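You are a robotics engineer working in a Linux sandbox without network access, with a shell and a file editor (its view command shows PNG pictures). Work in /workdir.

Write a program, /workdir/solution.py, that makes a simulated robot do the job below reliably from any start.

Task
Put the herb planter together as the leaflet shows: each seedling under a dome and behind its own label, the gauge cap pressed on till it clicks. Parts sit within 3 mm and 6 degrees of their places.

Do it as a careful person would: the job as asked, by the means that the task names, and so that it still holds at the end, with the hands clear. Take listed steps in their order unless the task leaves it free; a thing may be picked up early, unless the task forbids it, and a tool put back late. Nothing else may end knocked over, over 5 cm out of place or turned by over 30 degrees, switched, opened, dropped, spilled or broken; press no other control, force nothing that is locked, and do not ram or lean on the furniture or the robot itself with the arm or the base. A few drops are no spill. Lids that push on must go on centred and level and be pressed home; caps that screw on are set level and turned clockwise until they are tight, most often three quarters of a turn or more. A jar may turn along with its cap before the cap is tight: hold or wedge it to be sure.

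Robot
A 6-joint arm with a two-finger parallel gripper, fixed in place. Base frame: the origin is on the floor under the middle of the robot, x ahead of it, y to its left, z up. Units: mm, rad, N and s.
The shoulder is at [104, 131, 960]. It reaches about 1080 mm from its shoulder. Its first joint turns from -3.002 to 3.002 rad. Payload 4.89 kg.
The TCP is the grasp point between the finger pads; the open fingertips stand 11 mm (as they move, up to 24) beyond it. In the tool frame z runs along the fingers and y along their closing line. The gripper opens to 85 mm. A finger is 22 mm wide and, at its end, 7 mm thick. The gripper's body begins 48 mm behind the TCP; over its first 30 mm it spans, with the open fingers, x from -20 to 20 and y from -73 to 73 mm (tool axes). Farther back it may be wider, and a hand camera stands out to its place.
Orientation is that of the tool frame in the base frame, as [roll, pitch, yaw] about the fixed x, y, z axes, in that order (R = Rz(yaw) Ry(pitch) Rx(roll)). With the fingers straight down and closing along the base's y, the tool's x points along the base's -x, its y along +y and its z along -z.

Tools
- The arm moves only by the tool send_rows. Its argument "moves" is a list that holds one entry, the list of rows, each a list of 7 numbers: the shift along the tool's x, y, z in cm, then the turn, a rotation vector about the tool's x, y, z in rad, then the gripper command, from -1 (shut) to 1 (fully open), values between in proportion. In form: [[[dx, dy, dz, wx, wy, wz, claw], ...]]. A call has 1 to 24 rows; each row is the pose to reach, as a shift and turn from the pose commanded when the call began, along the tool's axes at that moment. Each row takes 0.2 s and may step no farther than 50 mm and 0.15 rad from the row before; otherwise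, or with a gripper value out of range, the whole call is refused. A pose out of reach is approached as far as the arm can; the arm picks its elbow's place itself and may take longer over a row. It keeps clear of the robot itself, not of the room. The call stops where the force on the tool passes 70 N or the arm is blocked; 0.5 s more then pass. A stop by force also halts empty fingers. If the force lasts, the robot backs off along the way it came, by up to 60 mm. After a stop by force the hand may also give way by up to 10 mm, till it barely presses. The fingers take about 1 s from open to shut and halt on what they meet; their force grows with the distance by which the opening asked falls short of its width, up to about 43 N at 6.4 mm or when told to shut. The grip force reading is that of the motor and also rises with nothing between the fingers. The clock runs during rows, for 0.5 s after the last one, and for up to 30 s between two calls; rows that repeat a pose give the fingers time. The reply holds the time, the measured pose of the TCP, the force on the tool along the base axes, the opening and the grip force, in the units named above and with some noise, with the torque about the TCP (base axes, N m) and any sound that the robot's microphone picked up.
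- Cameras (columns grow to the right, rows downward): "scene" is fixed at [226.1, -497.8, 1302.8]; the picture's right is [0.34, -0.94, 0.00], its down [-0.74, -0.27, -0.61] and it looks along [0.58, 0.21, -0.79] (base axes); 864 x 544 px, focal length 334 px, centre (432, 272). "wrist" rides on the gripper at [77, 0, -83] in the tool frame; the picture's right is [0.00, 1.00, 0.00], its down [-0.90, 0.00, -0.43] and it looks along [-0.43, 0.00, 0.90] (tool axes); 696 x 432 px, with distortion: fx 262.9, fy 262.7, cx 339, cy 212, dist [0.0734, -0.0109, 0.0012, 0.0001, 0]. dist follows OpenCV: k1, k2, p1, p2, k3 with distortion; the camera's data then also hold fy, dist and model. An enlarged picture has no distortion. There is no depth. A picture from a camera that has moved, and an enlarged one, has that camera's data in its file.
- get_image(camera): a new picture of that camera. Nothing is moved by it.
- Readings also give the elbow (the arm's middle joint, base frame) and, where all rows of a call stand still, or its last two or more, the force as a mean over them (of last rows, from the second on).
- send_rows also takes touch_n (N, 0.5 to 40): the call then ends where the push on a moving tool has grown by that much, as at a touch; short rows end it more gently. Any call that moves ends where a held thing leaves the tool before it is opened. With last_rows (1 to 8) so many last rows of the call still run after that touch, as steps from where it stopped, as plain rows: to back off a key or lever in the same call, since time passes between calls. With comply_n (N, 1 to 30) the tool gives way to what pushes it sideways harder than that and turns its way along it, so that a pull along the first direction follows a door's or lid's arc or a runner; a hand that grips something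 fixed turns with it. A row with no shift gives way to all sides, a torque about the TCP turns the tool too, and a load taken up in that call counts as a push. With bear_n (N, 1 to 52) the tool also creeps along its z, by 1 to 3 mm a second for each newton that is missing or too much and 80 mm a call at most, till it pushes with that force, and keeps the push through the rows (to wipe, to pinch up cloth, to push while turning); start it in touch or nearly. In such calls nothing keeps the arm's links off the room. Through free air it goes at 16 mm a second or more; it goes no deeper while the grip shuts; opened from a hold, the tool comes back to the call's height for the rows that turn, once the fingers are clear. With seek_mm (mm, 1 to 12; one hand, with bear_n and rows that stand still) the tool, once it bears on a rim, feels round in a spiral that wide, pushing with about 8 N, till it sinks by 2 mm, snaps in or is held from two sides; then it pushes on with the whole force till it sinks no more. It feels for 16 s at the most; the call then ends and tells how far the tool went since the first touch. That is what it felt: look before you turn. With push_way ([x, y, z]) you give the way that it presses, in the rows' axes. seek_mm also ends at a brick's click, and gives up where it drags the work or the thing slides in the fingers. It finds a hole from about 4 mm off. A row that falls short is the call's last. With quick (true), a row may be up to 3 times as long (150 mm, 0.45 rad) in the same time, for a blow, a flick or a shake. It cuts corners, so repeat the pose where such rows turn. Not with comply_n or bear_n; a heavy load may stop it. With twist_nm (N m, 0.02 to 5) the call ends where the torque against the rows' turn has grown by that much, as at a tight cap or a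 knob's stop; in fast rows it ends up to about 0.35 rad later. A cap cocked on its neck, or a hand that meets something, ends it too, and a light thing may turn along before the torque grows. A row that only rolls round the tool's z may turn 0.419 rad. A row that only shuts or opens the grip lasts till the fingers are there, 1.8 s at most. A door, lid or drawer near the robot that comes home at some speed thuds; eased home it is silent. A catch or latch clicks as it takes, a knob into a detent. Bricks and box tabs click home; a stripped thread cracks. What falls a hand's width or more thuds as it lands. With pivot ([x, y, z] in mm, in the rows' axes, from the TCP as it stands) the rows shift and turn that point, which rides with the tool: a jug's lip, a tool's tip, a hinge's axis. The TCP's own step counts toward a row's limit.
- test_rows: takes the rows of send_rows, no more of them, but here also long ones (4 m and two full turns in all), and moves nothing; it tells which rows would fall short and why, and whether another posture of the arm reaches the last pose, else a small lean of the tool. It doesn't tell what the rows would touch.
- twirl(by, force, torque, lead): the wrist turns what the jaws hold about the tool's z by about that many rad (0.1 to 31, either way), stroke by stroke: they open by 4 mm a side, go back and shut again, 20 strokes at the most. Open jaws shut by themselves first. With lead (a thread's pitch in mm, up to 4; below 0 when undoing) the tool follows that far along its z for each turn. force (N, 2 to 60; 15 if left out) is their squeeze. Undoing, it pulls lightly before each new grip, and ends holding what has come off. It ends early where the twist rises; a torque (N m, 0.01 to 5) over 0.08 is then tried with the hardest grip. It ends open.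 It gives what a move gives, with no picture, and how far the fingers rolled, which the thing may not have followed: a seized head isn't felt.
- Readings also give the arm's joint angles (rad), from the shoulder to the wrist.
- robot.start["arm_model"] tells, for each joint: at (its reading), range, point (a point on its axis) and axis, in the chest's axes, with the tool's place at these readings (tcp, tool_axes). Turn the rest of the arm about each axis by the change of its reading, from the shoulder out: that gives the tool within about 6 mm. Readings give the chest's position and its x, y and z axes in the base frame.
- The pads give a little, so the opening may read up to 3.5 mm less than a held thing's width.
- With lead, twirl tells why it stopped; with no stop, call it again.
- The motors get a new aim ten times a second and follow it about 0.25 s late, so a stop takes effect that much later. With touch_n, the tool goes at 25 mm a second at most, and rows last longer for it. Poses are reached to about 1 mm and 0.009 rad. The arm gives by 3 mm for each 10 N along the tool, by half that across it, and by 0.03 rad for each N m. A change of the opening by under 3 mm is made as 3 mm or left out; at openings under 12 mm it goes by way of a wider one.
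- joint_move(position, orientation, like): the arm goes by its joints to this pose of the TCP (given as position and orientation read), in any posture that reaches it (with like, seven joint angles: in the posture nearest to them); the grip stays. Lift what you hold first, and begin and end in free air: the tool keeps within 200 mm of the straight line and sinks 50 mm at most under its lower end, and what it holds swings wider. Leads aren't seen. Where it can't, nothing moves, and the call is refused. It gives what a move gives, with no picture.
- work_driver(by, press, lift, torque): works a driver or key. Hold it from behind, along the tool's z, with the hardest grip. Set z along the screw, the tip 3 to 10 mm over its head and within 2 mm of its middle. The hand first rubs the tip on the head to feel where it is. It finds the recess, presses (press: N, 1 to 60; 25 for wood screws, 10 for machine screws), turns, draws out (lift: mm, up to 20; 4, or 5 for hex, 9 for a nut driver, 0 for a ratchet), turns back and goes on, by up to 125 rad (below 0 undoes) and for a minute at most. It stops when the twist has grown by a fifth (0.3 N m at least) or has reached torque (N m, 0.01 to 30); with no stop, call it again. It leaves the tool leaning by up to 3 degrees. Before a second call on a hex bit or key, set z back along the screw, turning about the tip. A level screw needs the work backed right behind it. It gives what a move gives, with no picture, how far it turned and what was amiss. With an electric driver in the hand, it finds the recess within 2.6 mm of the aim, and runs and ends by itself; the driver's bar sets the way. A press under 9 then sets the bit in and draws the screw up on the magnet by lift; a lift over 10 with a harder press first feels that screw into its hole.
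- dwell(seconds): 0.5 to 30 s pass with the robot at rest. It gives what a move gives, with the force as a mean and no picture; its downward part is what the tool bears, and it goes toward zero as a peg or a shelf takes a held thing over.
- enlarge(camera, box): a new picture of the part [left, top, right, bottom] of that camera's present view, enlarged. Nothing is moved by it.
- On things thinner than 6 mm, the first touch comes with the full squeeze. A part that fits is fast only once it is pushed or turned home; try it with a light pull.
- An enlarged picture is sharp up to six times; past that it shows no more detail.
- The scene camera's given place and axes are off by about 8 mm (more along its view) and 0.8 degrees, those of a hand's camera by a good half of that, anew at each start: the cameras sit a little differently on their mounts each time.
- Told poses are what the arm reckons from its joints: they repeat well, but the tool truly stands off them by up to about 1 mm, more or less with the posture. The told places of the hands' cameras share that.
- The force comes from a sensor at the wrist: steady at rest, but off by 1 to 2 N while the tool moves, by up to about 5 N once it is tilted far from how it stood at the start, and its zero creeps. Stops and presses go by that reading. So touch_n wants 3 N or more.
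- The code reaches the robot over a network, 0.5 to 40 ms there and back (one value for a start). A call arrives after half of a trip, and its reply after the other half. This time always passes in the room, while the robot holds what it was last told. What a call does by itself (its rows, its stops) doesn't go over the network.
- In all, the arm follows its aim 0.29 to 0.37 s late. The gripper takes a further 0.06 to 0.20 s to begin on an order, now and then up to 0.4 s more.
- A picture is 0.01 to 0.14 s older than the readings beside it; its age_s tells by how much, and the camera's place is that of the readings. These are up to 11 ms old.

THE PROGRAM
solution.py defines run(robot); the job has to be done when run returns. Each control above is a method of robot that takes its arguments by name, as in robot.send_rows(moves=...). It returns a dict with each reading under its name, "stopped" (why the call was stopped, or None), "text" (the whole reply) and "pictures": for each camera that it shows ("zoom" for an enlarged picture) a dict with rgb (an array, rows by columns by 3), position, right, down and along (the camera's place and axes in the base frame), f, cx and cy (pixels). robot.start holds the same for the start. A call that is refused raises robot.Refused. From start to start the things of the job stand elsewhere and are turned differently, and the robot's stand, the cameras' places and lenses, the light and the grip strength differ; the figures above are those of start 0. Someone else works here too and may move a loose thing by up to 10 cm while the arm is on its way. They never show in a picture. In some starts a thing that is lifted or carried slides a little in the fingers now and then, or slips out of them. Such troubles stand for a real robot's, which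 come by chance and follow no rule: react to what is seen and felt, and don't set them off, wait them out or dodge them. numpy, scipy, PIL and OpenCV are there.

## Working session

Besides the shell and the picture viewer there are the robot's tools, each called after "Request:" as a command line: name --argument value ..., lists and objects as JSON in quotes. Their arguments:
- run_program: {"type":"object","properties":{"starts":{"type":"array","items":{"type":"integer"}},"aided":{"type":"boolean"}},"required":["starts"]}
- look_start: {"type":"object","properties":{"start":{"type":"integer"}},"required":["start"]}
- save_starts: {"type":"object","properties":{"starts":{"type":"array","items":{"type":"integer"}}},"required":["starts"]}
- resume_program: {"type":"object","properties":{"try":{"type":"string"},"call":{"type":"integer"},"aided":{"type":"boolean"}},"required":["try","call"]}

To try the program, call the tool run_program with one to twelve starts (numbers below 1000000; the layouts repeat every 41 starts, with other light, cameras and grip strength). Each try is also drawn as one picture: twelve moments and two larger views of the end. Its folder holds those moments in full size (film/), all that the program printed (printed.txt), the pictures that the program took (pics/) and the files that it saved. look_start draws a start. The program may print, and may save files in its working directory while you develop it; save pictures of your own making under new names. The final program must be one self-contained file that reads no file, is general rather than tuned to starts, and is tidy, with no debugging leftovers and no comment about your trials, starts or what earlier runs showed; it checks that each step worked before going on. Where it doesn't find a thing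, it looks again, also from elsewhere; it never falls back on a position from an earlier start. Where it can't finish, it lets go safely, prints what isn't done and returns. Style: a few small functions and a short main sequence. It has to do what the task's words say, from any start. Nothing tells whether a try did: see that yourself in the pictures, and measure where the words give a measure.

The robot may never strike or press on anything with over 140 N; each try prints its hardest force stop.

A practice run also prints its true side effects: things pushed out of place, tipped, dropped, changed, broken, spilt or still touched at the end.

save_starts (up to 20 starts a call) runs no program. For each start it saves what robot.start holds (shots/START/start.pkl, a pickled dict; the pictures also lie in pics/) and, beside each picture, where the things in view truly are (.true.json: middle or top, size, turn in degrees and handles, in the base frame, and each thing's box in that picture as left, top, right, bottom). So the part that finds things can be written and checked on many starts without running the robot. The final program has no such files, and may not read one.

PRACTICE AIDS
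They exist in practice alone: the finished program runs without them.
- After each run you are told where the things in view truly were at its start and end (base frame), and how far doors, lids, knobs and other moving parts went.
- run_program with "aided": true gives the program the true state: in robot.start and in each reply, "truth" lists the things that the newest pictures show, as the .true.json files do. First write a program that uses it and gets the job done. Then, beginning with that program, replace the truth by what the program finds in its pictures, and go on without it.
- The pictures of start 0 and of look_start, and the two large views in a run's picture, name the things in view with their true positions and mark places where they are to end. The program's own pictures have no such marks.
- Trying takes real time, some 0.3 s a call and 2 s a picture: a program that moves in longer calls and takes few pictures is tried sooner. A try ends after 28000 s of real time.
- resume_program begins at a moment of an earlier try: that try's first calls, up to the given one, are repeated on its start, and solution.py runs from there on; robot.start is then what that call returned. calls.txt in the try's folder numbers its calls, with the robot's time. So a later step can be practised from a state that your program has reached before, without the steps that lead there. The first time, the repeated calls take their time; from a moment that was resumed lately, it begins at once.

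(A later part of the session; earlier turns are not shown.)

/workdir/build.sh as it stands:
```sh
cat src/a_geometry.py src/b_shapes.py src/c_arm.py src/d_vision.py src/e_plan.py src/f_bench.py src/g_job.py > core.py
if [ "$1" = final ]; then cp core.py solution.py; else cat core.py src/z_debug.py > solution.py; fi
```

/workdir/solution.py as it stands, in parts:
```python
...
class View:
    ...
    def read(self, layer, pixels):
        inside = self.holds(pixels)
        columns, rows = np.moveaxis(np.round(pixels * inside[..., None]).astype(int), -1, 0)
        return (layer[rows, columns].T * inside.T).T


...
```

```bash
cd /workdir && sed -n 120,175p src/z_debug.py; cat res.sh; head -40 runs/073_start193/log.txt; sed -n 36,62p runs/073_start193/calls.txt | cut -c1-150; ls runs/073_start193/pics | head -40
```

```text
class _Robot:
    def __init__(s, r): s.r = r; s.start = r.start; s.Refused = r.Refused
    def __getattr__(s, n):
        def f(**k):
            if n == 'send_rows': _inject(k)
            _C[0] += 1; r = getattr(s.r, n)(**k)
            if r['stopped']: print('      [%d] stop:' % _C[0], str(r['stopped']).replace('the force on the tool changed by as much', 'touch').replace('stopped in ', '')[:40], np.array(r['position']), r['ft_force'], r['gripper_width'])
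            if n == 'send_rows' and 'short' in r['text']: print('      [%d] SHORT' % _C[0], np.array(r['position']), np.round(r['orientation'], 2).tolist(), [l[:300] for l in r['text'].split('\n') if 'short' in l])
            if r.get('truth'):
                _T[:] = r['truth']
                for o in _T:
                    if o.get('tilt', 0) > 8 and n == 'enlarge' and o['name'] != _H[0] and 'leaflet' not in o['name']:
                        key = (o['name'], tuple(np.round(np.array(o['centre']) / 8)))
                        if key not in _SEEN: _SEEN.add(key); print('      TILTED', o['name'], o['centre'], o['tilt'], o['yaw'], o['foot_top_z'])
            for l in r['text'].split('\n'):
                if 'sound' in l or 'heard' in l: print('      [%d]' % _C[0], l)
            return r
        return f
_SKIP = dict(on=False, fails=Counter(), gone=set())
def _withdraw(st, x, bench):
    if st is None or not _SKIP['on']: return
    if _DROPS.get('_fresh'): _DROPS['_fresh'] = False; _SKIP['fails'][_H[0]] = 0; return
    _SKIP['fails'][_H[0]] += 1
    if _SKIP['fails'][_H[0]] >= 3 and _H[0] != 'deck' and steps_left(bench):
        for s in steps_left(bench):
            if s.name == _H[0] or s.host in _SKIP['gone']:
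                print('Stopped: SKIP', s.name); _SKIP['gone'].add(s.name); bench.planter[s.name] = Thing(s.shape, shifted(seat_of(bench, s), -300 * Z))
                if s.shape is CAP: bench.arm.clicked = True
        globals()['inspect'] = lambda b: None
_wrap(globals(), 'withdraw', _withdraw)
_SH = {v.name: v for v in [TROUGH, DECK, LEAFLET, TRAY, BOARD, POT, TUBE, FLOAT, CAP, DOME] + SEEDLINGS + LABELS}
def _save(bench):
    L = lambda ts: [(t.shape.name, t.pose.tolist(), float(t.match)) for t in ts]
    open('state_%d.txt' % _C[0], 'w').write(repr(dict(call=_C[0], mount=bench.mount.tolist(), balance=bench.balance.tolist(), lens=bench.lens.tolist(), clicked=bench.arm.clicked, planter=dict(zip(bench.planter, L(bench.planter.values()))), fixtures=L(bench.fixtures.values()), upset=bench.upset, loose=L(bench.loose), aim=bench.arm.aim.tolist(), opening=float(bench.arm.opening),
        camera={k: np.array(bench.camera[k]).tolist() for k in ('dist', 'f', 'cx', 'cy')})))
def _load(robot, S):
    b = Bench.__new__(Bench); b.robot, b.arm = robot, Arm(robot); b.camera = dict(S['camera'], rgb=np.zeros((432, 696, 3))); b.lens, b.mount = np.array(S['lens']), np.array(S['mount'])
    L = lambda ts: [Thing(_SH[n], np.array(p), m) for n, p, m in ts]
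    P = S['planter'] if isinstance(S['planter'], dict) else dict(zip(['trough'] + [s.name for s in STEPS], S['planter'])); b.calibrated = True; b.arm.clicked = S.get('clicked', False); b.angles = cycle(np.array([(25, 10), (-25, 28), (0, 20)]) * DEG)
    b.planter, b.fixtures, b.loose = dict(zip(P, L(P.values()))), {t.shape: t for t in L(S['fixtures'])}, L(S['loose']); b.fixtures.update((t.shape, t) for t in find_stands(b)); b.upset = S.get('upset', False); b.held = b.grasp = None; b.mishap = b.arm.pose[:3, 3]; b.balance = np.array(S.get('balance', (1, 1, 1.))); b.tried = []; b.arm.aim, b.arm.opening = np.array(S['aim']), S['opening']; _C[0] = S['call']
    return b
_STATE = None
_run = run
def run(robot):
    global Bench, survey
    try:
        if _STATE is not None:
            b = _load(_Robot(robot), _STATE); Bench = lambda r: b; real = survey
            def survey(*a): globals()['survey'] = real
        _run(_Robot(robot))
    except Exception: print(traceback.format_exc()[:10] + traceback.format_exc()[-500:])
sh build.sh; (echo -n "_STATE = "; cat runs/$1/state_$2.txt; echo) >> solution.py
   track trough [ 668.1 -357.1  740. ] -134.86 moved [-0.2 -0.4  0. ] m0.85 #1  
survey 691s mount [ 2.3 -4.1  3.6] [-8.3 -6.7 -5.7] wb [ 99.7 100.3 100. ]
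  > deck [ 554.7 -236.   750. ] -130.1  0.82
  > pot [ 775.5 -159.   769. ] 0.0  0.75
  > gauge tube [ 566.1 -637.6  794. ] 0.0  0.73
  > pot [ 809.  -401.3  769. ] 0.0  0.70
  > gauge cap [ 368.9 -400.   766.6] 0.0  0.66
  > gauge float [ 517.  -701.1  802.6] 0.0  0.58
  > purple basil seedling [ 890.8 -320.4  789. ] 0.0  0.57
  > chive seedling [ 992.8 -219.   792. ] 0.0  0.56
  > basil seedling [ 942.  -269.7  789. ] 0.0  0.56
  > purple basil label [ 543.5 -575.2  774. ] 51.4  0.55
  > basil label [ 451.4 -694.   774. ] 51.9  0.54
  > dome [ 414.6 -600.9  777. ] 0.0  0.54
  > dome [ 465.1 -458.4  777. ] 0.0  0.53
  > pot [908.4 103.3 769. ] 0.0  0.53
  > dome [ 505.4 -520.2  777. ] 0.0  0.51
  > chive label [ 497.1 -634.8  774. ] 51.1  0.50
  > trough [ 668.1 -357.1  774.6] -134.9  0.85
PLACE deck call 41 t 59.9
   track deck [ 554.3 -235.1  740. ] -130.15 moved [-0.4  0.8  0. ] m0.80 #2  ERR [ 0.3 -0.1] 0.0 tilt 0
   track deck [ 551.5 -245.4  740. ] -130.45 moved [ -2.8 -10.3   0. ] m0.48 #3  ERR [-46.5 -55.4] 0.0 tilt 0
   tilt 0 roll -1.56 w 14.0 f 43.7
  INSERT call 49
   hold foot(tool)  [-0.  -0.4  0.4] turn [ 0.4 -0.1 -0.1] m0.42 w 14.0 #4  ERR [-50.9 -51.6] 0.7 tilt 0
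      [55] stop: row 11: touch as was asked; the commande [ 645.4 -327.2  837.9] [0.3, -0.1, -1.7] 14.0
      [58] stop: row 3: touch as was asked; the commanded [ 644.3 -328.7  834.6] [0.1, 0.7, 0.3] 14.0
      [61] stop: row 8: touch as was asked; the commanded [ 644.6 -325.9  834.6] [0.0, 0.8, 0.5] 14.0
      [64] stop: row 9: touch as was asked; the commanded [ 644.  -327.   834.5] [0.6, 0.7, -0.9] 14.0
      [67] stop: row 9: touch as was asked; the commanded [ 644.4 -328.5  834.5] [0.4, 1.1, 0.0] 14.0
      [70] stop: row 5: touch as was asked; the commanded [ 645.4 -329.2  840.1] [0.4, 0.8, -2.0] 14.0
      [73] stop: row 3: touch as was asked; the commanded [ 644.8 -330.   834.5] [-4.1, 4.9, 0.8] 14.0
      [76] stop: row 5: touch as was asked; the commanded [ 648.1 -329.   840.9] [0.5, 0.1, -2.1] 14.0
      [79] stop: row 3: touch as was asked; the commanded [ 646.4 -328.9  834.7] [-1.0, 1.5, -1.1] 14.0
      [82] stop: row 8: touch as was asked; the commanded [ 647.1 -326.3  834.6] [0.7, 0.6, -0.7] 14.0
   hold foot(tool)  [-0.6 -0.2  0.7] turn [ 0.3 -3.1  0. ] m0.41 w 14.0 #5  ERR [-50.5 -51.3] 3.2 tilt 3
      [89] stop: row 10: touch as was asked; the commande [ 646.  -326.5  839.2] [0.8, 0.1, -2.4] 14.0
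      [92] stop: row 3: touch as was asked; the commanded [ 646.2 -328.9  834.5] [0.5, 0.5, -0.3] 14.0
   in at [ 0.1 -2.4  3.2] seat [ 668.1 -357.1  798. ] [0.5, 0.5, -0.3]
   track deck [ 669.7 -358.5  798. ] -134.88 moved [ 1.6 -1.4  0. ] m0.36 #6  ERR [-49.3 -49.5] 0.0 tilt 3
36 55.3 s send_rows
37 55.4 s enlarge
38 57.7 s send_rows
39 57.7 s enlarge
40 59.9 s send_rows
41 59.9 s enlarge
42 93.4 s send_rows
43 93.4 s enlarge
44 95.5 s send_rows
45 95.5 s enlarge
46 96.8 s send_rows
47 99.0 s send_rows
48 100.5 s send_rows
49 102.2 s send_rows
50 103.5 s send_rows
51 105.4 s send_rows
52 106.4 s send_rows
53 106.5 s enlarge
54 107.7 s send_rows
55 110.4 s send_rows
56 115.0 s send_rows
57 116.7 s send_rows
58 117.8 s send_rows
59 119.3 s send_rows
60 120.4 s send_rows
61 122.6 s send_rows
62 124.1 s send_rows
000_scene.json
000_scene.png
000_wrist.json
000_wrist.png
002_zoom.json
002_zoom.png
005_zoom.json
005_zoom.png
007_zoom.json
007_zoom.png
010_zoom.json
010_zoom.png
012_zoom.json
012_zoom.png
016_zoom.json
016_zoom.png
019_zoom.json
019_zoom.png
021_zoom.json
021_zoom.png
024_zoom.json
024_zoom.png
026_zoom.json
026_zoom.png
028_zoom.json
028_zoom.png
031_zoom.json
031_zoom.png
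033_zoom.json
033_zoom.png
035_zoom.json
035_zoom.png
038_zoom.json
038_zoom.png
040_zoom.json
040_zoom.png
042_zoom.json
042_zoom.png
045_zoom.json
045_zoom.png
```

```bash
cd /workdir && sh res.sh 073_start193 41 && python -c "import ast;ast.parse(open('solution.py').read())"
```

```text
(no output)
```

Request:
resume_program --try "073_start193" --call 41 --aided true

```text
start 193: the program ran to its end; ended at 1042 s after 538 calls; force stops 0; side effects: none; picture: runs/074_start193/film.png
truly, at the start (base frame, mm): planter deck middle [554.0, -235.0, 750.0], turned -130.0 degrees; planter pot middle [908.0, 104.0, 769.0], turned -80.0 degrees; basil seedling middle [941.0, -269.0, 791.0], turned -135.0 degrees; basil label middle [450.0, -693.0, 774.0], turned -128.0 degrees; seedling dome middle [504.0, -520.0, 777.0], turned -124.0 degrees; planter pot middle [775.0, -158.0, 769.0], turned -104.0 degrees; purple basil seedling middle [890.0, -319.0, 791.0], turned -135.0 degrees; purple basil label middle [542.0, -575.0, 774.0], turned -128.0 degrees; seedling dome middle [464.0, -458.0, 777.0], turned -122.0 degrees; planter pot middle [808.0, -401.0, 769.0], turned 86.0 degrees; chive seedling middle [992.0, -218.0, 794.0], turned -135.0 degrees; chive label middle [496.0, -634.0, 774.0], turned -128.0 degrees; seedling dome middle [413.0, -600.0, 777.0], turned -168.0 degrees; gauge tube middle [565.0, -637.0, 794.0], turned -128.0 degrees; gauge float middle [516.0, -700.0, 803.0], turned -128.0 degrees; gauge cap middle [368.0, -399.0, 767.0], turned -170.0 degrees
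truly, at the end (base frame, mm): planter deck middle [668.0, -357.0, 808.0], turned -135.0 degrees; planter pot middle [650.0, -394.0, 786.0], turned -166.0 degrees; basil seedling middle [751.0, -293.0, 807.0], turned -165.0 degrees; basil label middle [716.0, -257.0, 828.0], turned -135.0 degrees; seedling dome middle [700.0, -344.0, 844.0], turned -103.0 degrees; planter pot middle [701.0, -344.0, 786.0], turned -86.0 degrees; purple basil seedling middle [701.0, -344.0, 807.0], turned -140.0 degrees; purple basil label middle [665.0, -309.0, 828.0], turned -135.0 degrees; seedling dome middle [752.0, -294.0, 844.0], turned -92.0 degrees; planter pot middle [751.0, -293.0, 786.0], turned 130.0 degrees; chive seedling middle [651.0, -394.0, 810.0], turned -161.0 degrees; chive label middle [614.0, -358.0, 828.0], turned -135.0 degrees; seedling dome middle [651.0, -395.0, 844.0], turned -146.0 degrees; gauge tube middle [602.0, -444.0, 790.0], turned -113.0 degrees; gauge float middle [602.0, -444.0, 804.0], turned -117.0 degrees; gauge cap middle [602.0, -444.0, 853.0], turned -140.0 degrees
[45] Stopped short, as the deck is not where it was.
[579] The planter is put together.
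```

```bash
cd /workdir && sh build.sh && ls runs | sed 's/.*start//' | sort -n | uniq | tr '\n' ' '
```

```text
0 1 2 3 4 5 6 7 8 9 10 11 12 13 14 15 16 17 18 19 20 21 22 23 24 25 26 29 42 44 46 48 49 50 51 52 56 59 60 61 62 63 64 65 66 67 68 69 70 71 82 85 90 134 136 139 140 141 145 146 147 148 150 152 153 167 169 172 173 179 183 184 187 193 
```

Request:
run_program --starts '[183,172,206,208,211,214,217,220,225,227,230,233]' --aided true

```text
start 183: the program ran to its end; ended at 679 s after 404 calls; force stops 0; side effects: none; picture: runs/075_start183/film.png
truly, at the start (base frame, mm): planter deck middle [500.0, -234.0, 750.0], turned -137.0 degrees; planter pot middle [1049.0, -130.0, 769.0], turned 155.0 degrees; basil seedling middle [902.0, -156.0, 791.0], turned -134.0 degrees; basil label middle [387.0, -580.0, 774.0], turned -142.0 degrees; seedling dome middle [410.0, -420.0, 777.0], turned -137.0 degrees; planter pot middle [808.0, -69.0, 769.0], turned -18.0 degrees; purple basil seedling middle [852.0, -208.0, 791.0], turned -134.0 degrees; purple basil label middle [506.0, -488.0, 774.0], turned -142.0 degrees; seedling dome middle [357.0, -473.0, 777.0], turned -114.0 degrees; planter pot middle [669.0, -78.0, 769.0], turned 171.0 degrees; chive seedling middle [952.0, -104.0, 794.0], turned -134.0 degrees; chive label middle [446.0, -534.0, 774.0], turned -142.0 degrees; seedling dome middle [290.0, -526.0, 777.0], turned -116.0 degrees; gauge tube middle [512.0, -554.0, 794.0], turned -142.0 degrees; gauge float middle [449.0, -603.0, 803.0], turned -142.0 degrees; gauge cap middle [330.0, -361.0, 767.0], turned -129.0 degrees
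truly, at the end (base frame, mm): planter deck middle [632.0, -321.0, 808.0], turned -135.0 degrees; planter pot middle [615.0, -359.0, 786.0], turned -15.0 degrees; basil seedling middle [716.0, -256.0, 807.0], turned -158.0 degrees; basil label middle [680.0, -220.0, 828.0], turned -135.0 degrees; seedling dome middle [716.0, -256.0, 844.0], turned -110.0 degrees; planter pot middle [664.0, -308.0, 786.0], turned -72.0 degrees; purple basil seedling middle [664.0, -308.0, 807.0], turned -144.0 degrees; purple basil label middle [628.0, -272.0, 828.0], turned -134.0 degrees; seedling dome middle [664.0, -309.0, 844.0], turned -78.0 degrees; planter pot middle [716.0, -256.0, 786.0], turned -164.0 degrees; chive seedling middle [616.0, -358.0, 810.0], turned -162.0 degrees; chive label middle [578.0, -323.0, 828.0], turned -135.0 degrees; seedling dome middle [615.0, -359.0, 844.0], turned -80.0 degrees; gauge tube middle [567.0, -409.0, 790.0], turned -135.0 degrees; gauge float middle [566.0, -408.0, 804.0], turned -131.0 degrees; gauge cap middle [567.0, -409.0, 853.0], turned -114.0 degrees
[404] The planter is put together.

start 172: the program ran to its end; ended at 758 s after 441 calls; force stops 0; side effects: none; picture: runs/075_start172/film.png
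truly, at the start (base frame, mm): planter deck middle [520.0, -286.0, 750.0], turned -132.0 degrees; planter pot middle [893.0, -91.0, 769.0], turned 161.0 degrees; basil seedling middle [901.0, -218.0, 791.0], turned -136.0 degrees; basil label middle [407.0, -701.0, 774.0], turned -133.0 degrees; seedling dome middle [478.0, -523.0, 777.0], turned -112.0 degrees; planter pot middle [690.0, -117.0, 769.0], turned 149.0 degrees; purple basil seedling middle [849.0, -267.0, 791.0], turned -136.0 degrees; purple basil label middle [509.0, -590.0, 774.0], turned -133.0 degrees; seedling dome middle [350.0, -536.0, 777.0], turned -116.0 degrees; planter pot middle [982.0, -446.0, 769.0], turned 88.0 degrees; chive seedling middle [953.0, -168.0, 794.0], turned -136.0 degrees; chive label middle [458.0, -645.0, 774.0], turned -133.0 degrees; seedling dome middle [393.0, -608.0, 777.0], turned -102.0 degrees; gauge tube middle [526.0, -654.0, 794.0], turned -133.0 degrees; gauge float middle [472.0, -713.0, 803.0], turned -133.0 degrees; gauge cap middle [427.0, -443.0, 767.0], turned -148.0 degrees
truly, at the end (base frame, mm): planter deck middle [633.0, -392.0, 808.0], turned -135.0 degrees; planter pot middle [615.0, -430.0, 786.0], turned 97.0 degrees; basil seedling middle [715.0, -329.0, 807.0], turned -161.0 degrees; basil label middle [681.0, -293.0, 828.0], turned -134.0 degrees; seedling dome middle [715.0, -329.0, 844.0], turned -87.0 degrees; planter pot middle [715.0, -329.0, 786.0], turned 164.0 degrees; purple basil seedling middle [665.0, -380.0, 807.0], turned -154.0 degrees; purple basil label middle [629.0, -344.0, 828.0], turned -134.0 degrees; seedling dome middle [666.0, -380.0, 844.0], turned -91.0 degrees; planter pot middle [665.0, -379.0, 786.0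], turned 125.0 degrees; chive seedling middle [615.0, -430.0, 810.0], turned -162.0 degrees; chive label middle [578.0, -395.0, 828.0], turned -134.0 degrees; seedling dome middle [615.0, -430.0, 844.0], turned -77.0 degrees; gauge tube middle [566.0, -480.0, 790.0], turned -134.0 degrees; gauge float middle [566.0, -480.0, 804.0], turned -132.0 degrees; gauge cap middle [566.0, -480.0, 853.0], turned -119.0 degrees
[441] The planter is put together.

start 206: the program ran to its end; ended at 651 s after 397 calls; force stops 0; side effects: none; picture: runs/075_start206/film.png
truly, at the start (base frame, mm): planter deck middle [501.0, -230.0, 750.0], turned -133.0 degrees; planter pot middle [1098.0, -182.0, 769.0], turned -127.0 degrees; basil seedling middle [838.0, -71.0, 791.0], turned -145.0 degrees; basil label middle [419.0, -628.0, 774.0], turned -121.0 degrees; seedling dome middle [448.0, -430.0, 777.0], turned -123.0 degrees; planter pot middle [677.0, -94.0, 769.0], turned 153.0 degrees; purple basil seedling middle [779.0, -112.0, 791.0], turned -145.0 degrees; purple basil label middle [497.0, -500.0, 774.0], turned -121.0 degrees; seedling dome middle [346.0, -486.0, 777.0], turned -133.0 degrees; planter pot middle [962.0, -140.0, 769.0], turned -19.0 degrees; chive seedling middle [898.0, -30.0, 794.0], turned -145.0 degrees; chive label middle [458.0, -564.0, 774.0], turned -121.0 degrees; seedling dome middle [284.0, -587.0, 777.0], turned 171.0 degrees; gauge tube middle [527.0, -559.0, 794.0], turned -121.0 degrees; gauge float middle [485.0, -627.0, 803.0], turned -121.0 degrees; gauge cap middle [332.0, -360.0, 767.0], turned -107.0 degrees
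truly, at the end (base frame, mm): planter deck middle [633.0, -322.0, 808.0], turned -135.0 degrees; planter pot middle [614.0, -360.0, 786.0], turned -122.0 degrees; basil seedling middle [716.0, -258.0, 807.0], turned -162.0 degrees; basil label middle [681.0, -221.0, 828.0], turned -135.0 degrees; seedling dome middle [716.0, -258.0, 844.0], turned -98.0 degrees; planter pot middle [716.0, -258.0, 786.0], turned 169.0 degrees; purple basil seedling middle [666.0, -308.0, 807.0], turned -160.0 degrees; purple basil label middle [630.0, -272.0, 828.0], turned -134.0 degrees; seedling dome middle [666.0, -308.0, 844.0], turned -98.0 degrees; planter pot middle [666.0, -308.0, 786.0], turned -75.0 degrees; chive seedling middle [614.0, -360.0, 810.0], turned -180.0 degrees; chive label middle [578.0, -324.0, 828.0], turned -134.0 degrees; seedling dome middle [615.0, -360.0, 844.0], turned -154.0 degrees; gauge tube middle [567.0, -408.0, 790.0], turned -136.0 degrees; gauge float middle [566.0, -408.0, 804.0], turned -106.0 degrees; gauge cap middle [567.0, -408.0, 853.0], turned -152.0 degrees
[397] The planter is put together.

start 208: the program ran to its end; ended at 751 s after 444 calls; force stops 0; side effects: none; picture: runs/075_start208/film.png
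truly, at the start (base frame, mm): planter deck middle [636.0, -187.0, 750.0], turned -134.0 degrees; planter pot middle [823.0, -7.0, 769.0], turned 35.0 degrees; basil seedling middle [839.0, -190.0, 791.0], turned -138.0 degrees; basil label middle [364.0, -730.0, 774.0], turned -126.0 degrees; seedling dome middle [429.0, -405.0, 777.0], turned 111.0 degrees; planter pot middle [903.0, -273.0, 769.0], turned -33.0 degrees; purple basil seedling middle [785.0, -238.0, 791.0], turned -138.0 degrees; purple basil label middle [453.0, -609.0, 774.0], turned -126.0 degrees; seedling dome middle [376.0, -572.0, 777.0], turned 109.0 degrees; planter pot middle [679.0, -536.0, 769.0], turned -124.0 degrees; chive seedling middle [893.0, -142.0, 794.0], turned -138.0 degrees; chive label middle [409.0, -670.0, 774.0], turned -126.0 degrees; seedling dome middle [279.0, -508.0, 777.0], turned -100.0 degrees; gauge tube middle [478.0, -671.0, 794.0], turned -126.0 degrees; gauge float middle [430.0, -735.0, 803.0], turned -126.0 degrees; gauge cap middle [390.0, -466.0, 767.0], turned -157.0 degrees
truly, at the end (base frame, mm): planter deck middle [633.0, -392.0, 808.0], turned -135.0 degrees; planter pot middle [615.0, -431.0, 786.0], turned -35.0 degrees; basil seedling middle [718.0, -329.0, 807.0], turned -162.0 degrees; basil label middle [681.0, -292.0, 828.0], turned -135.0 degrees; seedling dome middle [717.0, -328.0, 844.0], turned 136.0 degrees; planter pot middle [718.0, -328.0, 786.0], turned -9.0 degrees; purple basil seedling middle [666.0, -380.0, 807.0], turned -152.0 degrees; purple basil label middle [631.0, -343.0, 828.0], turned -135.0 degrees; seedling dome middle [666.0, -380.0, 844.0], turned 134.0 degrees; planter pot middle [666.0, -379.0, 786.0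], turned -79.0 degrees; chive seedling middle [616.0, -432.0, 810.0], turned -162.0 degrees; chive label middle [579.0, -393.0, 828.0], turned -135.0 degrees; seedling dome middle [616.0, -431.0, 844.0], turned -65.0 degrees; gauge tube middle [567.0, -478.0, 790.0], turned -142.0 degrees; gauge float middle [567.0, -478.0, 804.0], turned -111.0 degrees; gauge cap middle [567.0, -478.0, 853.0], turned -162.0 degrees
[376] Stopped short, as the chive label slipped out of the fingers.
[444] The planter is put together.

start 211: the program ran to its end; ended at 744 s after 451 calls; force stops 0; side effects: none; picture: runs/075_start211/film.png
truly, at the start (base frame, mm): planter deck middle [500.0, -240.0, 750.0], turned -130.0 degrees; planter pot middle [813.0, -38.0, 769.0], turned -160.0 degrees; basil seedling middle [852.0, -176.0, 791.0], turned -135.0 degrees; basil label middle [338.0, -686.0, 774.0], turned -135.0 degrees; seedling dome middle [454.0, -487.0, 777.0], turned -130.0 degrees; planter pot middle [679.0, -41.0, 769.0], turned 158.0 degrees; purple basil seedling middle [800.0, -226.0, 791.0], turned -135.0 degrees; purple basil label middle [445.0, -580.0, 774.0], turned -135.0 degrees; seedling dome middle [358.0, -552.0, 777.0], turned -159.0 degrees; planter pot middle [718.0, -134.0, 769.0], turned 155.0 degrees; chive seedling middle [903.0, -125.0, 794.0], turned -135.0 degrees; chive label middle [392.0, -633.0, 774.0], turned -135.0 degrees; seedling dome middle [198.0, -506.0, 777.0], turned -137.0 degrees; gauge tube middle [460.0, -645.0, 794.0], turned -135.0 degrees; gauge float middle [403.0, -701.0, 803.0], turned -135.0 degrees; gauge cap middle [389.0, -439.0, 752.0], turned 171.0 degrees
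truly, at the end (base frame, mm): planter deck middle [597.0, -357.0, 808.0], turned -135.0 degrees; planter pot middle [579.0, -395.0, 786.0], turned 135.0 degrees; basil seedling middle [680.0, -293.0, 807.0], turned -155.0 degrees; basil label middle [644.0, -258.0, 828.0], turned -135.0 degrees; seedling dome middle [680.0, -294.0, 844.0], turned -105.0 degrees; planter pot middle [629.0, -343.0, 786.0], turned 93.0 degrees; purple basil seedling middle [629.0, -343.0, 807.0], turned -147.0 degrees; purple basil label middle [593.0, -309.0, 828.0], turned -134.0 degrees; seedling dome middle [630.0, -344.0, 844.0], turned -134.0 degrees; planter pot middle [680.0, -293.0, 786.0], turned 170.0 degrees; chive seedling middle [580.0, -395.0, 810.0], turned -163.0 degrees; chive label middle [543.0, -360.0, 828.0], turned -135.0 degrees; seedling dome middle [580.0, -395.0, 844.0], turned -92.0 degrees; gauge tube middle [532.0, -443.0, 790.0], turned -115.0 degrees; gauge float middle [531.0, -443.0, 804.0], turned -124.0 degrees; gauge cap middle [531.0, -443.0, 853.0], turned 178.0 degrees
[451] The planter is put together.

start 214: the program ran to its end; ended at 689 s after 419 calls; force stops 0; side effects: none; picture: runs/075_start214/film.png
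truly, at the start (base frame, mm): planter deck middle [452.0, -218.0, 750.0], turned -132.0 degrees; planter pot middle [744.0, 53.0, 769.0], turned 12.0 degrees; basil seedling middle [817.0, -145.0, 791.0], turned -127.0 degrees; basil label middle [338.0, -622.0, 774.0], turned -126.0 degrees; seedling dome middle [383.0, -420.0, 777.0], turned -141.0 degrees; planter pot middle [949.0, -344.0, 769.0], turned 155.0 degrees; purple basil seedling middle [774.0, -203.0, 791.0], turned -127.0 degrees; purple basil label middle [427.0, -501.0, 774.0], turned -126.0 degrees; seedling dome middle [297.0, -484.0, 777.0], turned -139.0 degrees; planter pot middle [645.0, 0.0, 769.0], turned 6.0 degrees; chive seedling middle [860.0, -87.0, 794.0], turned -127.0 degrees; chive label middle [382.0, -561.0, 774.0], turned -126.0 degrees; seedling dome middle [192.0, -526.0, 777.0], turned -157.0 degrees; gauge tube middle [451.0, -562.0, 794.0], turned -126.0 degrees; gauge float middle [404.0, -627.0, 803.0], turned -126.0 degrees; gauge cap middle [276.0, -360.0, 752.0], turned -34.0 degrees
truly, at the end (base frame, mm): planter deck middle [562.0, -321.0, 808.0], turned -135.0 degrees; planter pot middle [544.0, -359.0, 786.0], turned -53.0 degrees; basil seedling middle [645.0, -257.0, 807.0], turned -162.0 degrees; basil label middle [610.0, -222.0, 828.0], turned -136.0 degrees; seedling dome middle [645.0, -258.0, 844.0], turned -106.0 degrees; planter pot middle [594.0, -308.0, 786.0], turned 111.0 degrees; purple basil seedling middle [594.0, -308.0, 807.0], turned -144.0 degrees; purple basil label middle [560.0, -272.0, 828.0], turned -135.0 degrees; seedling dome middle [594.0, -308.0, 844.0], turned -104.0 degrees; planter pot middle [645.0, -258.0, 786.0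], turned 11.0 degrees; chive seedling middle [544.0, -359.0, 810.0], turned -152.0 degrees; chive label middle [508.0, -323.0, 828.0], turned -136.0 degrees; seedling dome middle [544.0, -359.0, 844.0], turned -112.0 degrees; gauge tube middle [495.0, -409.0, 790.0], turned -99.0 degrees; gauge float middle [496.0, -409.0, 804.0], turned -109.0 degrees; gauge cap middle [496.0, -408.0, 853.0], turned 124.0 degrees
[419] The planter is put together.

start 217: the program ran to its end; ended at 710 s after 420 calls; force stops 0; side effects: none; picture: runs/075_start217/film.png
truly, at the start (base frame, mm): planter deck middle [571.0, -213.0, 750.0], turned -135.0 degrees; planter pot middle [1045.0, -235.0, 769.0], turned -58.0 degrees; basil seedling middle [941.0, -143.0, 791.0], turned -135.0 degrees; basil label middle [454.0, -626.0, 774.0], turned -138.0 degrees; seedling dome middle [526.0, -460.0, 777.0], turned -142.0 degrees; planter pot middle [959.0, 5.0, 769.0], turned 81.0 degrees; purple basil seedling middle [890.0, -194.0, 791.0], turned -135.0 degrees; purple basil label middle [566.0, -527.0, 774.0], turned -138.0 degrees; seedling dome middle [395.0, -450.0, 777.0], turned -116.0 degrees; planter pot middle [872.0, -71.0, 769.0], turned 76.0 degrees; chive seedling middle [991.0, -92.0, 794.0], turned -135.0 degrees; chive label middle [510.0, -576.0, 774.0], turned -138.0 degrees; seedling dome middle [471.0, -509.0, 777.0], turned -130.0 degrees; gauge tube middle [577.0, -592.0, 794.0], turned -138.0 degrees; gauge float middle [517.0, -645.0, 803.0], turned -138.0 degrees; gauge cap middle [458.0, -424.0, 767.0], turned -120.0 degrees
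truly, at the end (base frame, mm): planter deck middle [703.0, -322.0, 808.0], turned -135.0 degrees; planter pot middle [736.0, -310.0, 786.0], turned 47.0 degrees; basil seedling middle [786.0, -257.0, 807.0], turned -150.0 degrees; basil label middle [751.0, -222.0, 828.0], turned -135.0 degrees; seedling dome middle [785.0, -258.0, 844.0], turned -108.0 degrees; planter pot middle [684.0, -361.0, 786.0], turned 86.0 degrees; purple basil seedling middle [735.0, -311.0, 807.0], turned -144.0 degrees; purple basil label middle [699.0, -273.0, 828.0], turned -134.0 degrees; seedling dome middle [684.0, -361.0, 844.0], turned -92.0 degrees; planter pot middle [786.0, -258.0, 786.0], turned 81.0 degrees; chive seedling middle [684.0, -361.0, 810.0], turned -169.0 degrees; chive label middle [649.0, -324.0, 828.0], turned -135.0 degrees; seedling dome middle [736.0, -310.0, 844.0], turned -107.0 degrees; gauge tube middle [638.0, -408.0, 790.0], turned -154.0 degrees; gauge float middle [638.0, -409.0, 804.0], turned -123.0 degrees; gauge cap middle [638.0, -408.0, 853.0], turned -127.0 degrees
[420] The planter is put together.

start 220: the program ran to its end; ended at 699 s after 409 calls; force stops 0; side effects: none; picture: runs/075_start220/film.png
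truly, at the start (base frame, mm): planter deck middle [637.0, -253.0, 750.0], turned 42.0 degrees; planter pot middle [937.0, 24.0, 769.0], turned -123.0 degrees; basil seedling middle [1001.0, -209.0, 791.0], turned -140.0 degrees; basil label middle [464.0, -703.0, 774.0], turned -127.0 degrees; seedling dome middle [516.0, -511.0, 777.0], turned -170.0 degrees; planter pot middle [878.0, -175.0, 769.0], turned 35.0 degrees; purple basil seedling middle [946.0, -255.0, 791.0], turned -140.0 degrees; purple basil label middle [554.0, -582.0, 774.0], turned -127.0 degrees; seedling dome middle [412.0, -515.0, 777.0], turned -139.0 degrees; planter pot middle [816.0, -87.0, 769.0], turned 4.0 degrees; chive seedling middle [1056.0, -163.0, 794.0], turned -140.0 degrees; chive label middle [509.0, -642.0, 774.0], turned -127.0 degrees; seedling dome middle [349.0, -559.0, 777.0], turned -123.0 degrees; gauge tube middle [578.0, -644.0, 794.0], turned -127.0 degrees; gauge float middle [530.0, -708.0, 803.0], turned -127.0 degrees; gauge cap middle [457.0, -423.0, 752.0], turned 2.0 degrees
truly, at the end (base frame, mm): planter deck middle [703.0, -393.0, 808.0], turned -135.0 degrees; planter pot middle [684.0, -432.0, 786.0], turned -129.0 degrees; basil seedling middle [786.0, -330.0, 807.0], turned -179.0 degrees; basil label middle [751.0, -292.0, 828.0], turned -136.0 degrees; seedling dome middle [786.0, -329.0, 844.0], turned -145.0 degrees; planter pot middle [786.0, -330.0, 786.0], turned 50.0 degrees; purple basil seedling middle [736.0, -380.0, 807.0], turned -153.0 degrees; purple basil label middle [700.0, -345.0, 828.0], turned -135.0 degrees; seedling dome middle [736.0, -381.0, 844.0], turned -104.0 degrees; planter pot middle [736.0, -380.0, 786.0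], turned 19.0 degrees; chive seedling middle [683.0, -432.0, 810.0], turned -175.0 degrees; chive label middle [648.0, -395.0, 828.0], turned -135.0 degrees; seedling dome middle [684.0, -432.0, 844.0], turned -88.0 degrees; gauge tube middle [638.0, -479.0, 790.0], turned -138.0 degrees; gauge float middle [637.0, -479.0, 804.0], turned -97.0 degrees; gauge cap middle [638.0, -479.0, 853.0], turned 154.0 degrees
[409] The planter is put together.

start 225: the program ran to its end; ended at 800 s after 447 calls; force stops 0; side effects: none; picture: runs/075_start225/film.png
truly, at the start (base frame, mm): planter deck middle [554.0, -268.0, 750.0], turned 41.0 degrees; planter pot middle [767.0, -56.0, 769.0], turned 118.0 degrees; basil seedling middle [876.0, -137.0, 791.0], turned -125.0 degrees; basil label middle [377.0, -736.0, 774.0], turned -127.0 degrees; seedling dome middle [462.0, -504.0, 777.0], turned -133.0 degrees; planter pot middle [955.0, -340.0, 769.0], turned 43.0 degrees; purple basil seedling middle [834.0, -196.0, 791.0], turned -125.0 degrees; purple basil label middle [467.0, -616.0, 774.0], turned -127.0 degrees; seedling dome middle [412.0, -571.0, 777.0], turned -108.0 degrees; planter pot middle [771.0, -458.0, 769.0], turned 142.0 degrees; chive seedling middle [917.0, -78.0, 794.0], turned -125.0 degrees; chive label middle [422.0, -676.0, 774.0], turned -127.0 degrees; seedling dome middle [331.0, -610.0, 777.0], turned -133.0 degrees; gauge tube middle [491.0, -677.0, 794.0], turned -127.0 degrees; gauge float middle [443.0, -742.0, 803.0], turned -127.0 degrees; gauge cap middle [341.0, -405.0, 752.0], turned 118.0 degrees
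truly, at the end (base frame, mm): planter deck middle [632.0, -392.0, 808.0], turned -135.0 degrees; planter pot middle [613.0, -429.0, 786.0], turned 64.0 degrees; basil seedling middle [715.0, -330.0, 807.0], turned -161.0 degrees; basil label middle [679.0, -293.0, 828.0], turned -135.0 degrees; seedling dome middle [715.0, -330.0, 844.0], turned -108.0 degrees; planter pot middle [664.0, -378.0, 786.0], turned -1.0 degrees; purple basil seedling middle [664.0, -378.0, 807.0], turned -147.0 degrees; purple basil label middle [629.0, -343.0, 828.0], turned -135.0 degrees; seedling dome middle [663.0, -378.0, 844.0], turned -83.0 degrees; planter pot middle [715.0, -329.0, 786.0], turned 178.0 degrees; chive seedling middle [614.0, -429.0, 810.0], turned -162.0 degrees; chive label middle [578.0, -393.0, 828.0], turned -135.0 degrees; seedling dome middle [613.0, -429.0, 844.0], turned -98.0 degrees; gauge tube middle [567.0, -478.0, 790.0], turned -99.0 degrees; gauge float middle [566.0, -479.0, 804.0], turned -108.0 degrees; gauge cap middle [566.0, -479.0, 853.0], turned -167.0 degrees
[447] The planter is put together.

start 227: the program ran to its end; ended at 1047 s after 575 calls; force stops 0; side effects: none; picture: runs/075_start227/film.png
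truly, at the start (base frame, mm): planter deck middle [536.0, -149.0, 750.0], turned -86.0 degrees; planter pot middle [521.0, 186.0, 769.0], turned 165.0 degrees; basil seedling middle [744.0, 168.0, 791.0], turned -87.0 degrees; basil label middle [726.0, -549.0, 774.0], turned -88.0 degrees; seedling dome middle [633.0, -346.0, 777.0], turned -103.0 degrees; planter pot middle [532.0, 99.0, 769.0], turned 150.0 degrees; purple basil seedling middle [748.0, 96.0, 791.0], turned -87.0 degrees; purple basil label middle [720.0, -399.0, 774.0], turned -88.0 degrees; seedling dome middle [634.0, -421.0, 777.0], turned -92.0 degrees; planter pot middle [860.0, 249.0, 769.0], turned -167.0 degrees; chive seedling middle [741.0, 240.0, 794.0], turned -87.0 degrees; chive label middle [723.0, -474.0, 774.0], turned -88.0 degrees; seedling dome middle [562.0, -510.0, 777.0], turned -120.0 degrees; gauge tube middle [778.0, -432.0, 794.0], turned -88.0 degrees; gauge float middle [781.0, -512.0, 803.0], turned -88.0 degrees; gauge cap middle [505.0, -367.0, 752.0], turned 129.0 degrees
truly, at the end (base frame, mm): planter deck middle [674.0, -130.0, 808.0], turned -90.0 degrees; planter pot middle [687.0, -97.0, 786.0], turned 139.0 degrees; basil seedling middle [687.0, -25.0, 807.0], turned -137.0 degrees; basil label middle [637.0, -26.0, 828.0], turned -89.0 degrees; seedling dome middle [688.0, -26.0, 844.0], turned -83.0 degrees; planter pot middle [687.0, -25.0, 786.0], turned 110.0 degrees; purple basil seedling middle [687.0, -97.0, 807.0], turned -101.0 degrees; purple basil label middle [637.0, -98.0, 828.0], turned -90.0 degrees; seedling dome middle [688.0, -98.0, 844.0], turned -63.0 degrees; planter pot middle [688.0, -169.0, 786.0], turned 148.0 degrees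; chive seedling middle [688.0, -169.0, 810.0], turned -128.0 degrees; chive label middle [637.0, -170.0, 828.0], turned -90.0 degrees; seedling dome middle [687.0, -170.0, 844.0], turned -96.0 degrees; gauge tube middle [690.0, -238.0, 790.0], turned -90.0 degrees; gauge float middle [689.0, -238.0, 804.0], turned -81.0 degrees; gauge cap middle [690.0, -238.0, 853.0], turned -178.0 degrees
[83] Stopped short, as the pot is not where it was.
[575] The planter is put together.

start 230: the program ran to its end; ended at 1011 s after 567 calls; force stops 0; side effects: none; picture: runs/075_start230/film.png
truly, at the start (base frame, mm): planter deck middle [483.0, -256.0, 750.0], turned -139.0 degrees; planter pot middle [837.0, -19.0, 769.0], turned -77.0 degrees; basil seedling middle [882.0, -151.0, 791.0], turned -131.0 degrees; basil label middle [366.0, -632.0, 774.0], turned -149.0 degrees; seedling dome middle [411.0, -487.0, 777.0], turned -140.0 degrees; planter pot middle [794.0, -100.0, 769.0], turned 30.0 degrees; purple basil seedling middle [835.0, -205.0, 791.0], turned -131.0 degrees; purple basil label middle [495.0, -555.0, 774.0], turned -149.0 degrees; seedling dome middle [273.0, -467.0, 777.0], turned -113.0 degrees; planter pot middle [654.0, -134.0, 769.0], turned 20.0 degrees; chive seedling middle [930.0, -97.0, 794.0], turned -131.0 degrees; chive label middle [430.0, -594.0, 774.0], turned -149.0 degrees; seedling dome middle [329.0, -552.0, 777.0], turned -99.0 degrees; gauge tube middle [493.0, -621.0, 794.0], turned -149.0 degrees; gauge float middle [425.0, -662.0, 803.0], turned -149.0 degrees; gauge cap middle [375.0, -435.0, 752.0], turned 151.0 degrees
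truly, at the end (base frame, mm): planter deck middle [597.0, -357.0, 808.0], turned -135.0 degrees; planter pot middle [579.0, -395.0, 786.0], turned -142.0 degrees; basil seedling middle [680.0, -293.0, 807.0], turned -167.0 degrees; basil label middle [645.0, -257.0, 828.0], turned -135.0 degrees; seedling dome middle [680.0, -293.0, 844.0], turned -104.0 degrees; planter pot middle [630.0, -342.0, 786.0], turned -34.0 degrees; purple basil seedling middle [631.0, -342.0, 807.0], turned -152.0 degrees; purple basil label middle [595.0, -308.0, 828.0], turned -135.0 degrees; seedling dome middle [579.0, -394.0, 844.0], turned -79.0 degrees; planter pot middle [680.0, -293.0, 786.0], turned 47.0 degrees; chive seedling middle [579.0, -395.0, 810.0], turned -159.0 degrees; chive label middle [544.0, -359.0, 828.0], turned -135.0 degrees; seedling dome middle [629.0, -342.0, 844.0], turned -66.0 degrees; gauge tube middle [531.0, -444.0, 790.0], turned -129.0 degrees; gauge float middle [531.0, -444.0, 804.0], turned -137.0 degrees; gauge cap middle [531.0, -444.0, 853.0], turned 165.0 degrees
[247] Stopped short, as the arm did not get through (None).
[567] The planter is put together.

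start 233: the program ran to its end; ended at 1468 s after 788 calls; force stops 0; side effects: none; picture: runs/075_start233/film.png
truly, at the start (base frame, mm): planter deck middle [580.0, -228.0, 750.0], turned -142.0 degrees; planter pot middle [751.0, -61.0, 769.0], turned 92.0 degrees; basil seedling middle [895.0, -125.0, 791.0], turned -143.0 degrees; basil label middle [441.0, -622.0, 774.0], turned -138.0 degrees; seedling dome middle [514.0, -459.0, 777.0], turned -132.0 degrees; planter pot middle [1060.0, -334.0, 769.0], turned -126.0 degrees; purple basil seedling middle [837.0, -168.0, 791.0], turned -143.0 degrees; purple basil label middle [552.0, -521.0, 774.0], turned -138.0 degrees; seedling dome middle [460.0, -512.0, 777.0], turned -150.0 degrees; planter pot middle [832.0, -376.0, 769.0], turned -44.0 degrees; chive seedling middle [953.0, -82.0, 794.0], turned -143.0 degrees; chive label middle [497.0, -571.0, 774.0], turned -138.0 degrees; seedling dome middle [352.0, -458.0, 777.0], turned -169.0 degrees; gauge tube middle [564.0, -586.0, 794.0], turned -138.0 degrees; gauge float middle [505.0, -640.0, 803.0], turned -138.0 degrees; gauge cap middle [436.0, -425.0, 752.0], turned 177.0 degrees
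truly, at the end (base frame, mm): planter deck middle [703.0, -320.0, 808.0], turned -135.0 degrees; planter pot middle [736.0, -307.0, 786.0], turned 108.0 degrees; basil seedling middle [787.0, -255.0, 807.0], turned -146.0 degrees; basil label middle [750.0, -220.0, 828.0], turned -135.0 degrees; seedling dome middle [786.0, -256.0, 844.0], turned -98.0 degrees; planter pot middle [683.0, -358.0, 786.0], turned -121.0 degrees; purple basil seedling middle [736.0, -306.0, 807.0], turned -154.0 degrees; purple basil label middle [699.0, -272.0, 828.0], turned -135.0 degrees; seedling dome middle [736.0, -307.0, 844.0], turned -121.0 degrees; planter pot middle [787.0, -256.0, 786.0], turned -9.0 degrees; chive seedling middle [683.0, -358.0, 810.0], turned 153.0 degrees; chive label middle [649.0, -322.0, 828.0], turned -134.0 degrees; seedling dome middle [684.0, -358.0, 844.0], turned -143.0 degrees; gauge tube middle [637.0, -407.0, 790.0], turned -134.0 degrees; gauge float middle [637.0, -406.0, 804.0], turned -118.0 degrees; gauge cap middle [637.0, -407.0, 853.0], turned -126.0 degrees
[185] Stopped short, as the chive seedling is not seen in the fingers.
[382] Stopped short, as the arm did not get through (None).
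[445] Stopped short, as the arm did not get through (None).
[515] Stopped short, as the arm did not get through (None).
[788] The planter is put together.
```

```bash
cd /workdir && grep -n "did not get\|SHORT\|Stopped\|PLACE\|TILTED" runs/075_start230/log.txt | cut -c1-330 | head -50; echo ------; grep -n "did not get\|SHORT\|Stopped\|PLACE\|TILTED\|TURN\|DRAG" runs/075_start233/log.txt | cut -c1-330 | head -70
```

```text
1:      TILTED gauge cap [375.0, -435.0, 752.0] 94 151.0 [734.0, 770.0]
21:PLACE deck call 41 t 60.1
30:PLACE left pot call 58 t 115.1
39:PLACE middle pot call 77 t 148.2
48:PLACE right pot call 98 t 184.0
57:PLACE basil seedling call 119 t 221.6
68:PLACE purple basil seedling call 144 t 261.8
78:PLACE chive seedling call 167 t 299.2
87:PLACE gauge tube call 190 t 337.6
97:PLACE gauge float call 209 t 369.6
107:PLACE gauge cap call 230 t 406.0
115:   TROUBLE the arm did not get through (None)
116:Stopped short, as the arm did not get through (None).
129:PLACE gauge cap call 284 t 515.2
152:PLACE left dome call 399 t 722.0
163:PLACE middle dome call 425 t 770.3
173:PLACE right dome call 451 t 817.8
184:PLACE basil label call 477 t 865.7
194:PLACE purple basil label call 504 t 910.1
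204:PLACE chive label call 532 t 955.0
------
1:      TILTED gauge cap [436.0, -425.0, 752.0] 94 177.0 [733.0, 771.0]
21:PLACE deck call 41 t 60.0
30:PLACE left pot call 58 t 116.3
39:PLACE middle pot call 77 t 151.5
48:PLACE right pot call 98 t 188.0
57:PLACE basil seedling call 119 t 222.1
66:PLACE purple basil seedling call 144 t 262.0
75:PLACE chive seedling call 167 t 299.2
83:Stopped short, as the chive seedling is not seen in the fingers.
99:PLACE chive seedling call 228 t 417.8
109:PLACE gauge tube call 259 t 474.3
119:PLACE gauge float call 286 t 520.3
129:PLACE gauge cap call 314 t 571.8
153:   TROUBLE the arm did not get through (None)
154:Stopped short, as the arm did not get through (None).
167:PLACE gauge cap call 419 t 777.5
176:   TROUBLE the arm did not get through (None)
177:Stopped short, as the arm did not get through (None).
191:PLACE gauge cap call 490 t 926.9
200:   TROUBLE the arm did not get through (None)
201:Stopped short, as the arm did not get through (None).
214:PLACE gauge cap call 552 t 1055.2
229:PLACE left dome call 607 t 1148.0
240:PLACE middle dome call 633 t 1196.9
250:PLACE right dome call 659 t 1244.2
260:PLACE basil label call 685 t 1291.7
271:PLACE purple basil label call 712 t 1336.9
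281:PLACE chive label call 739 t 1382.5
```

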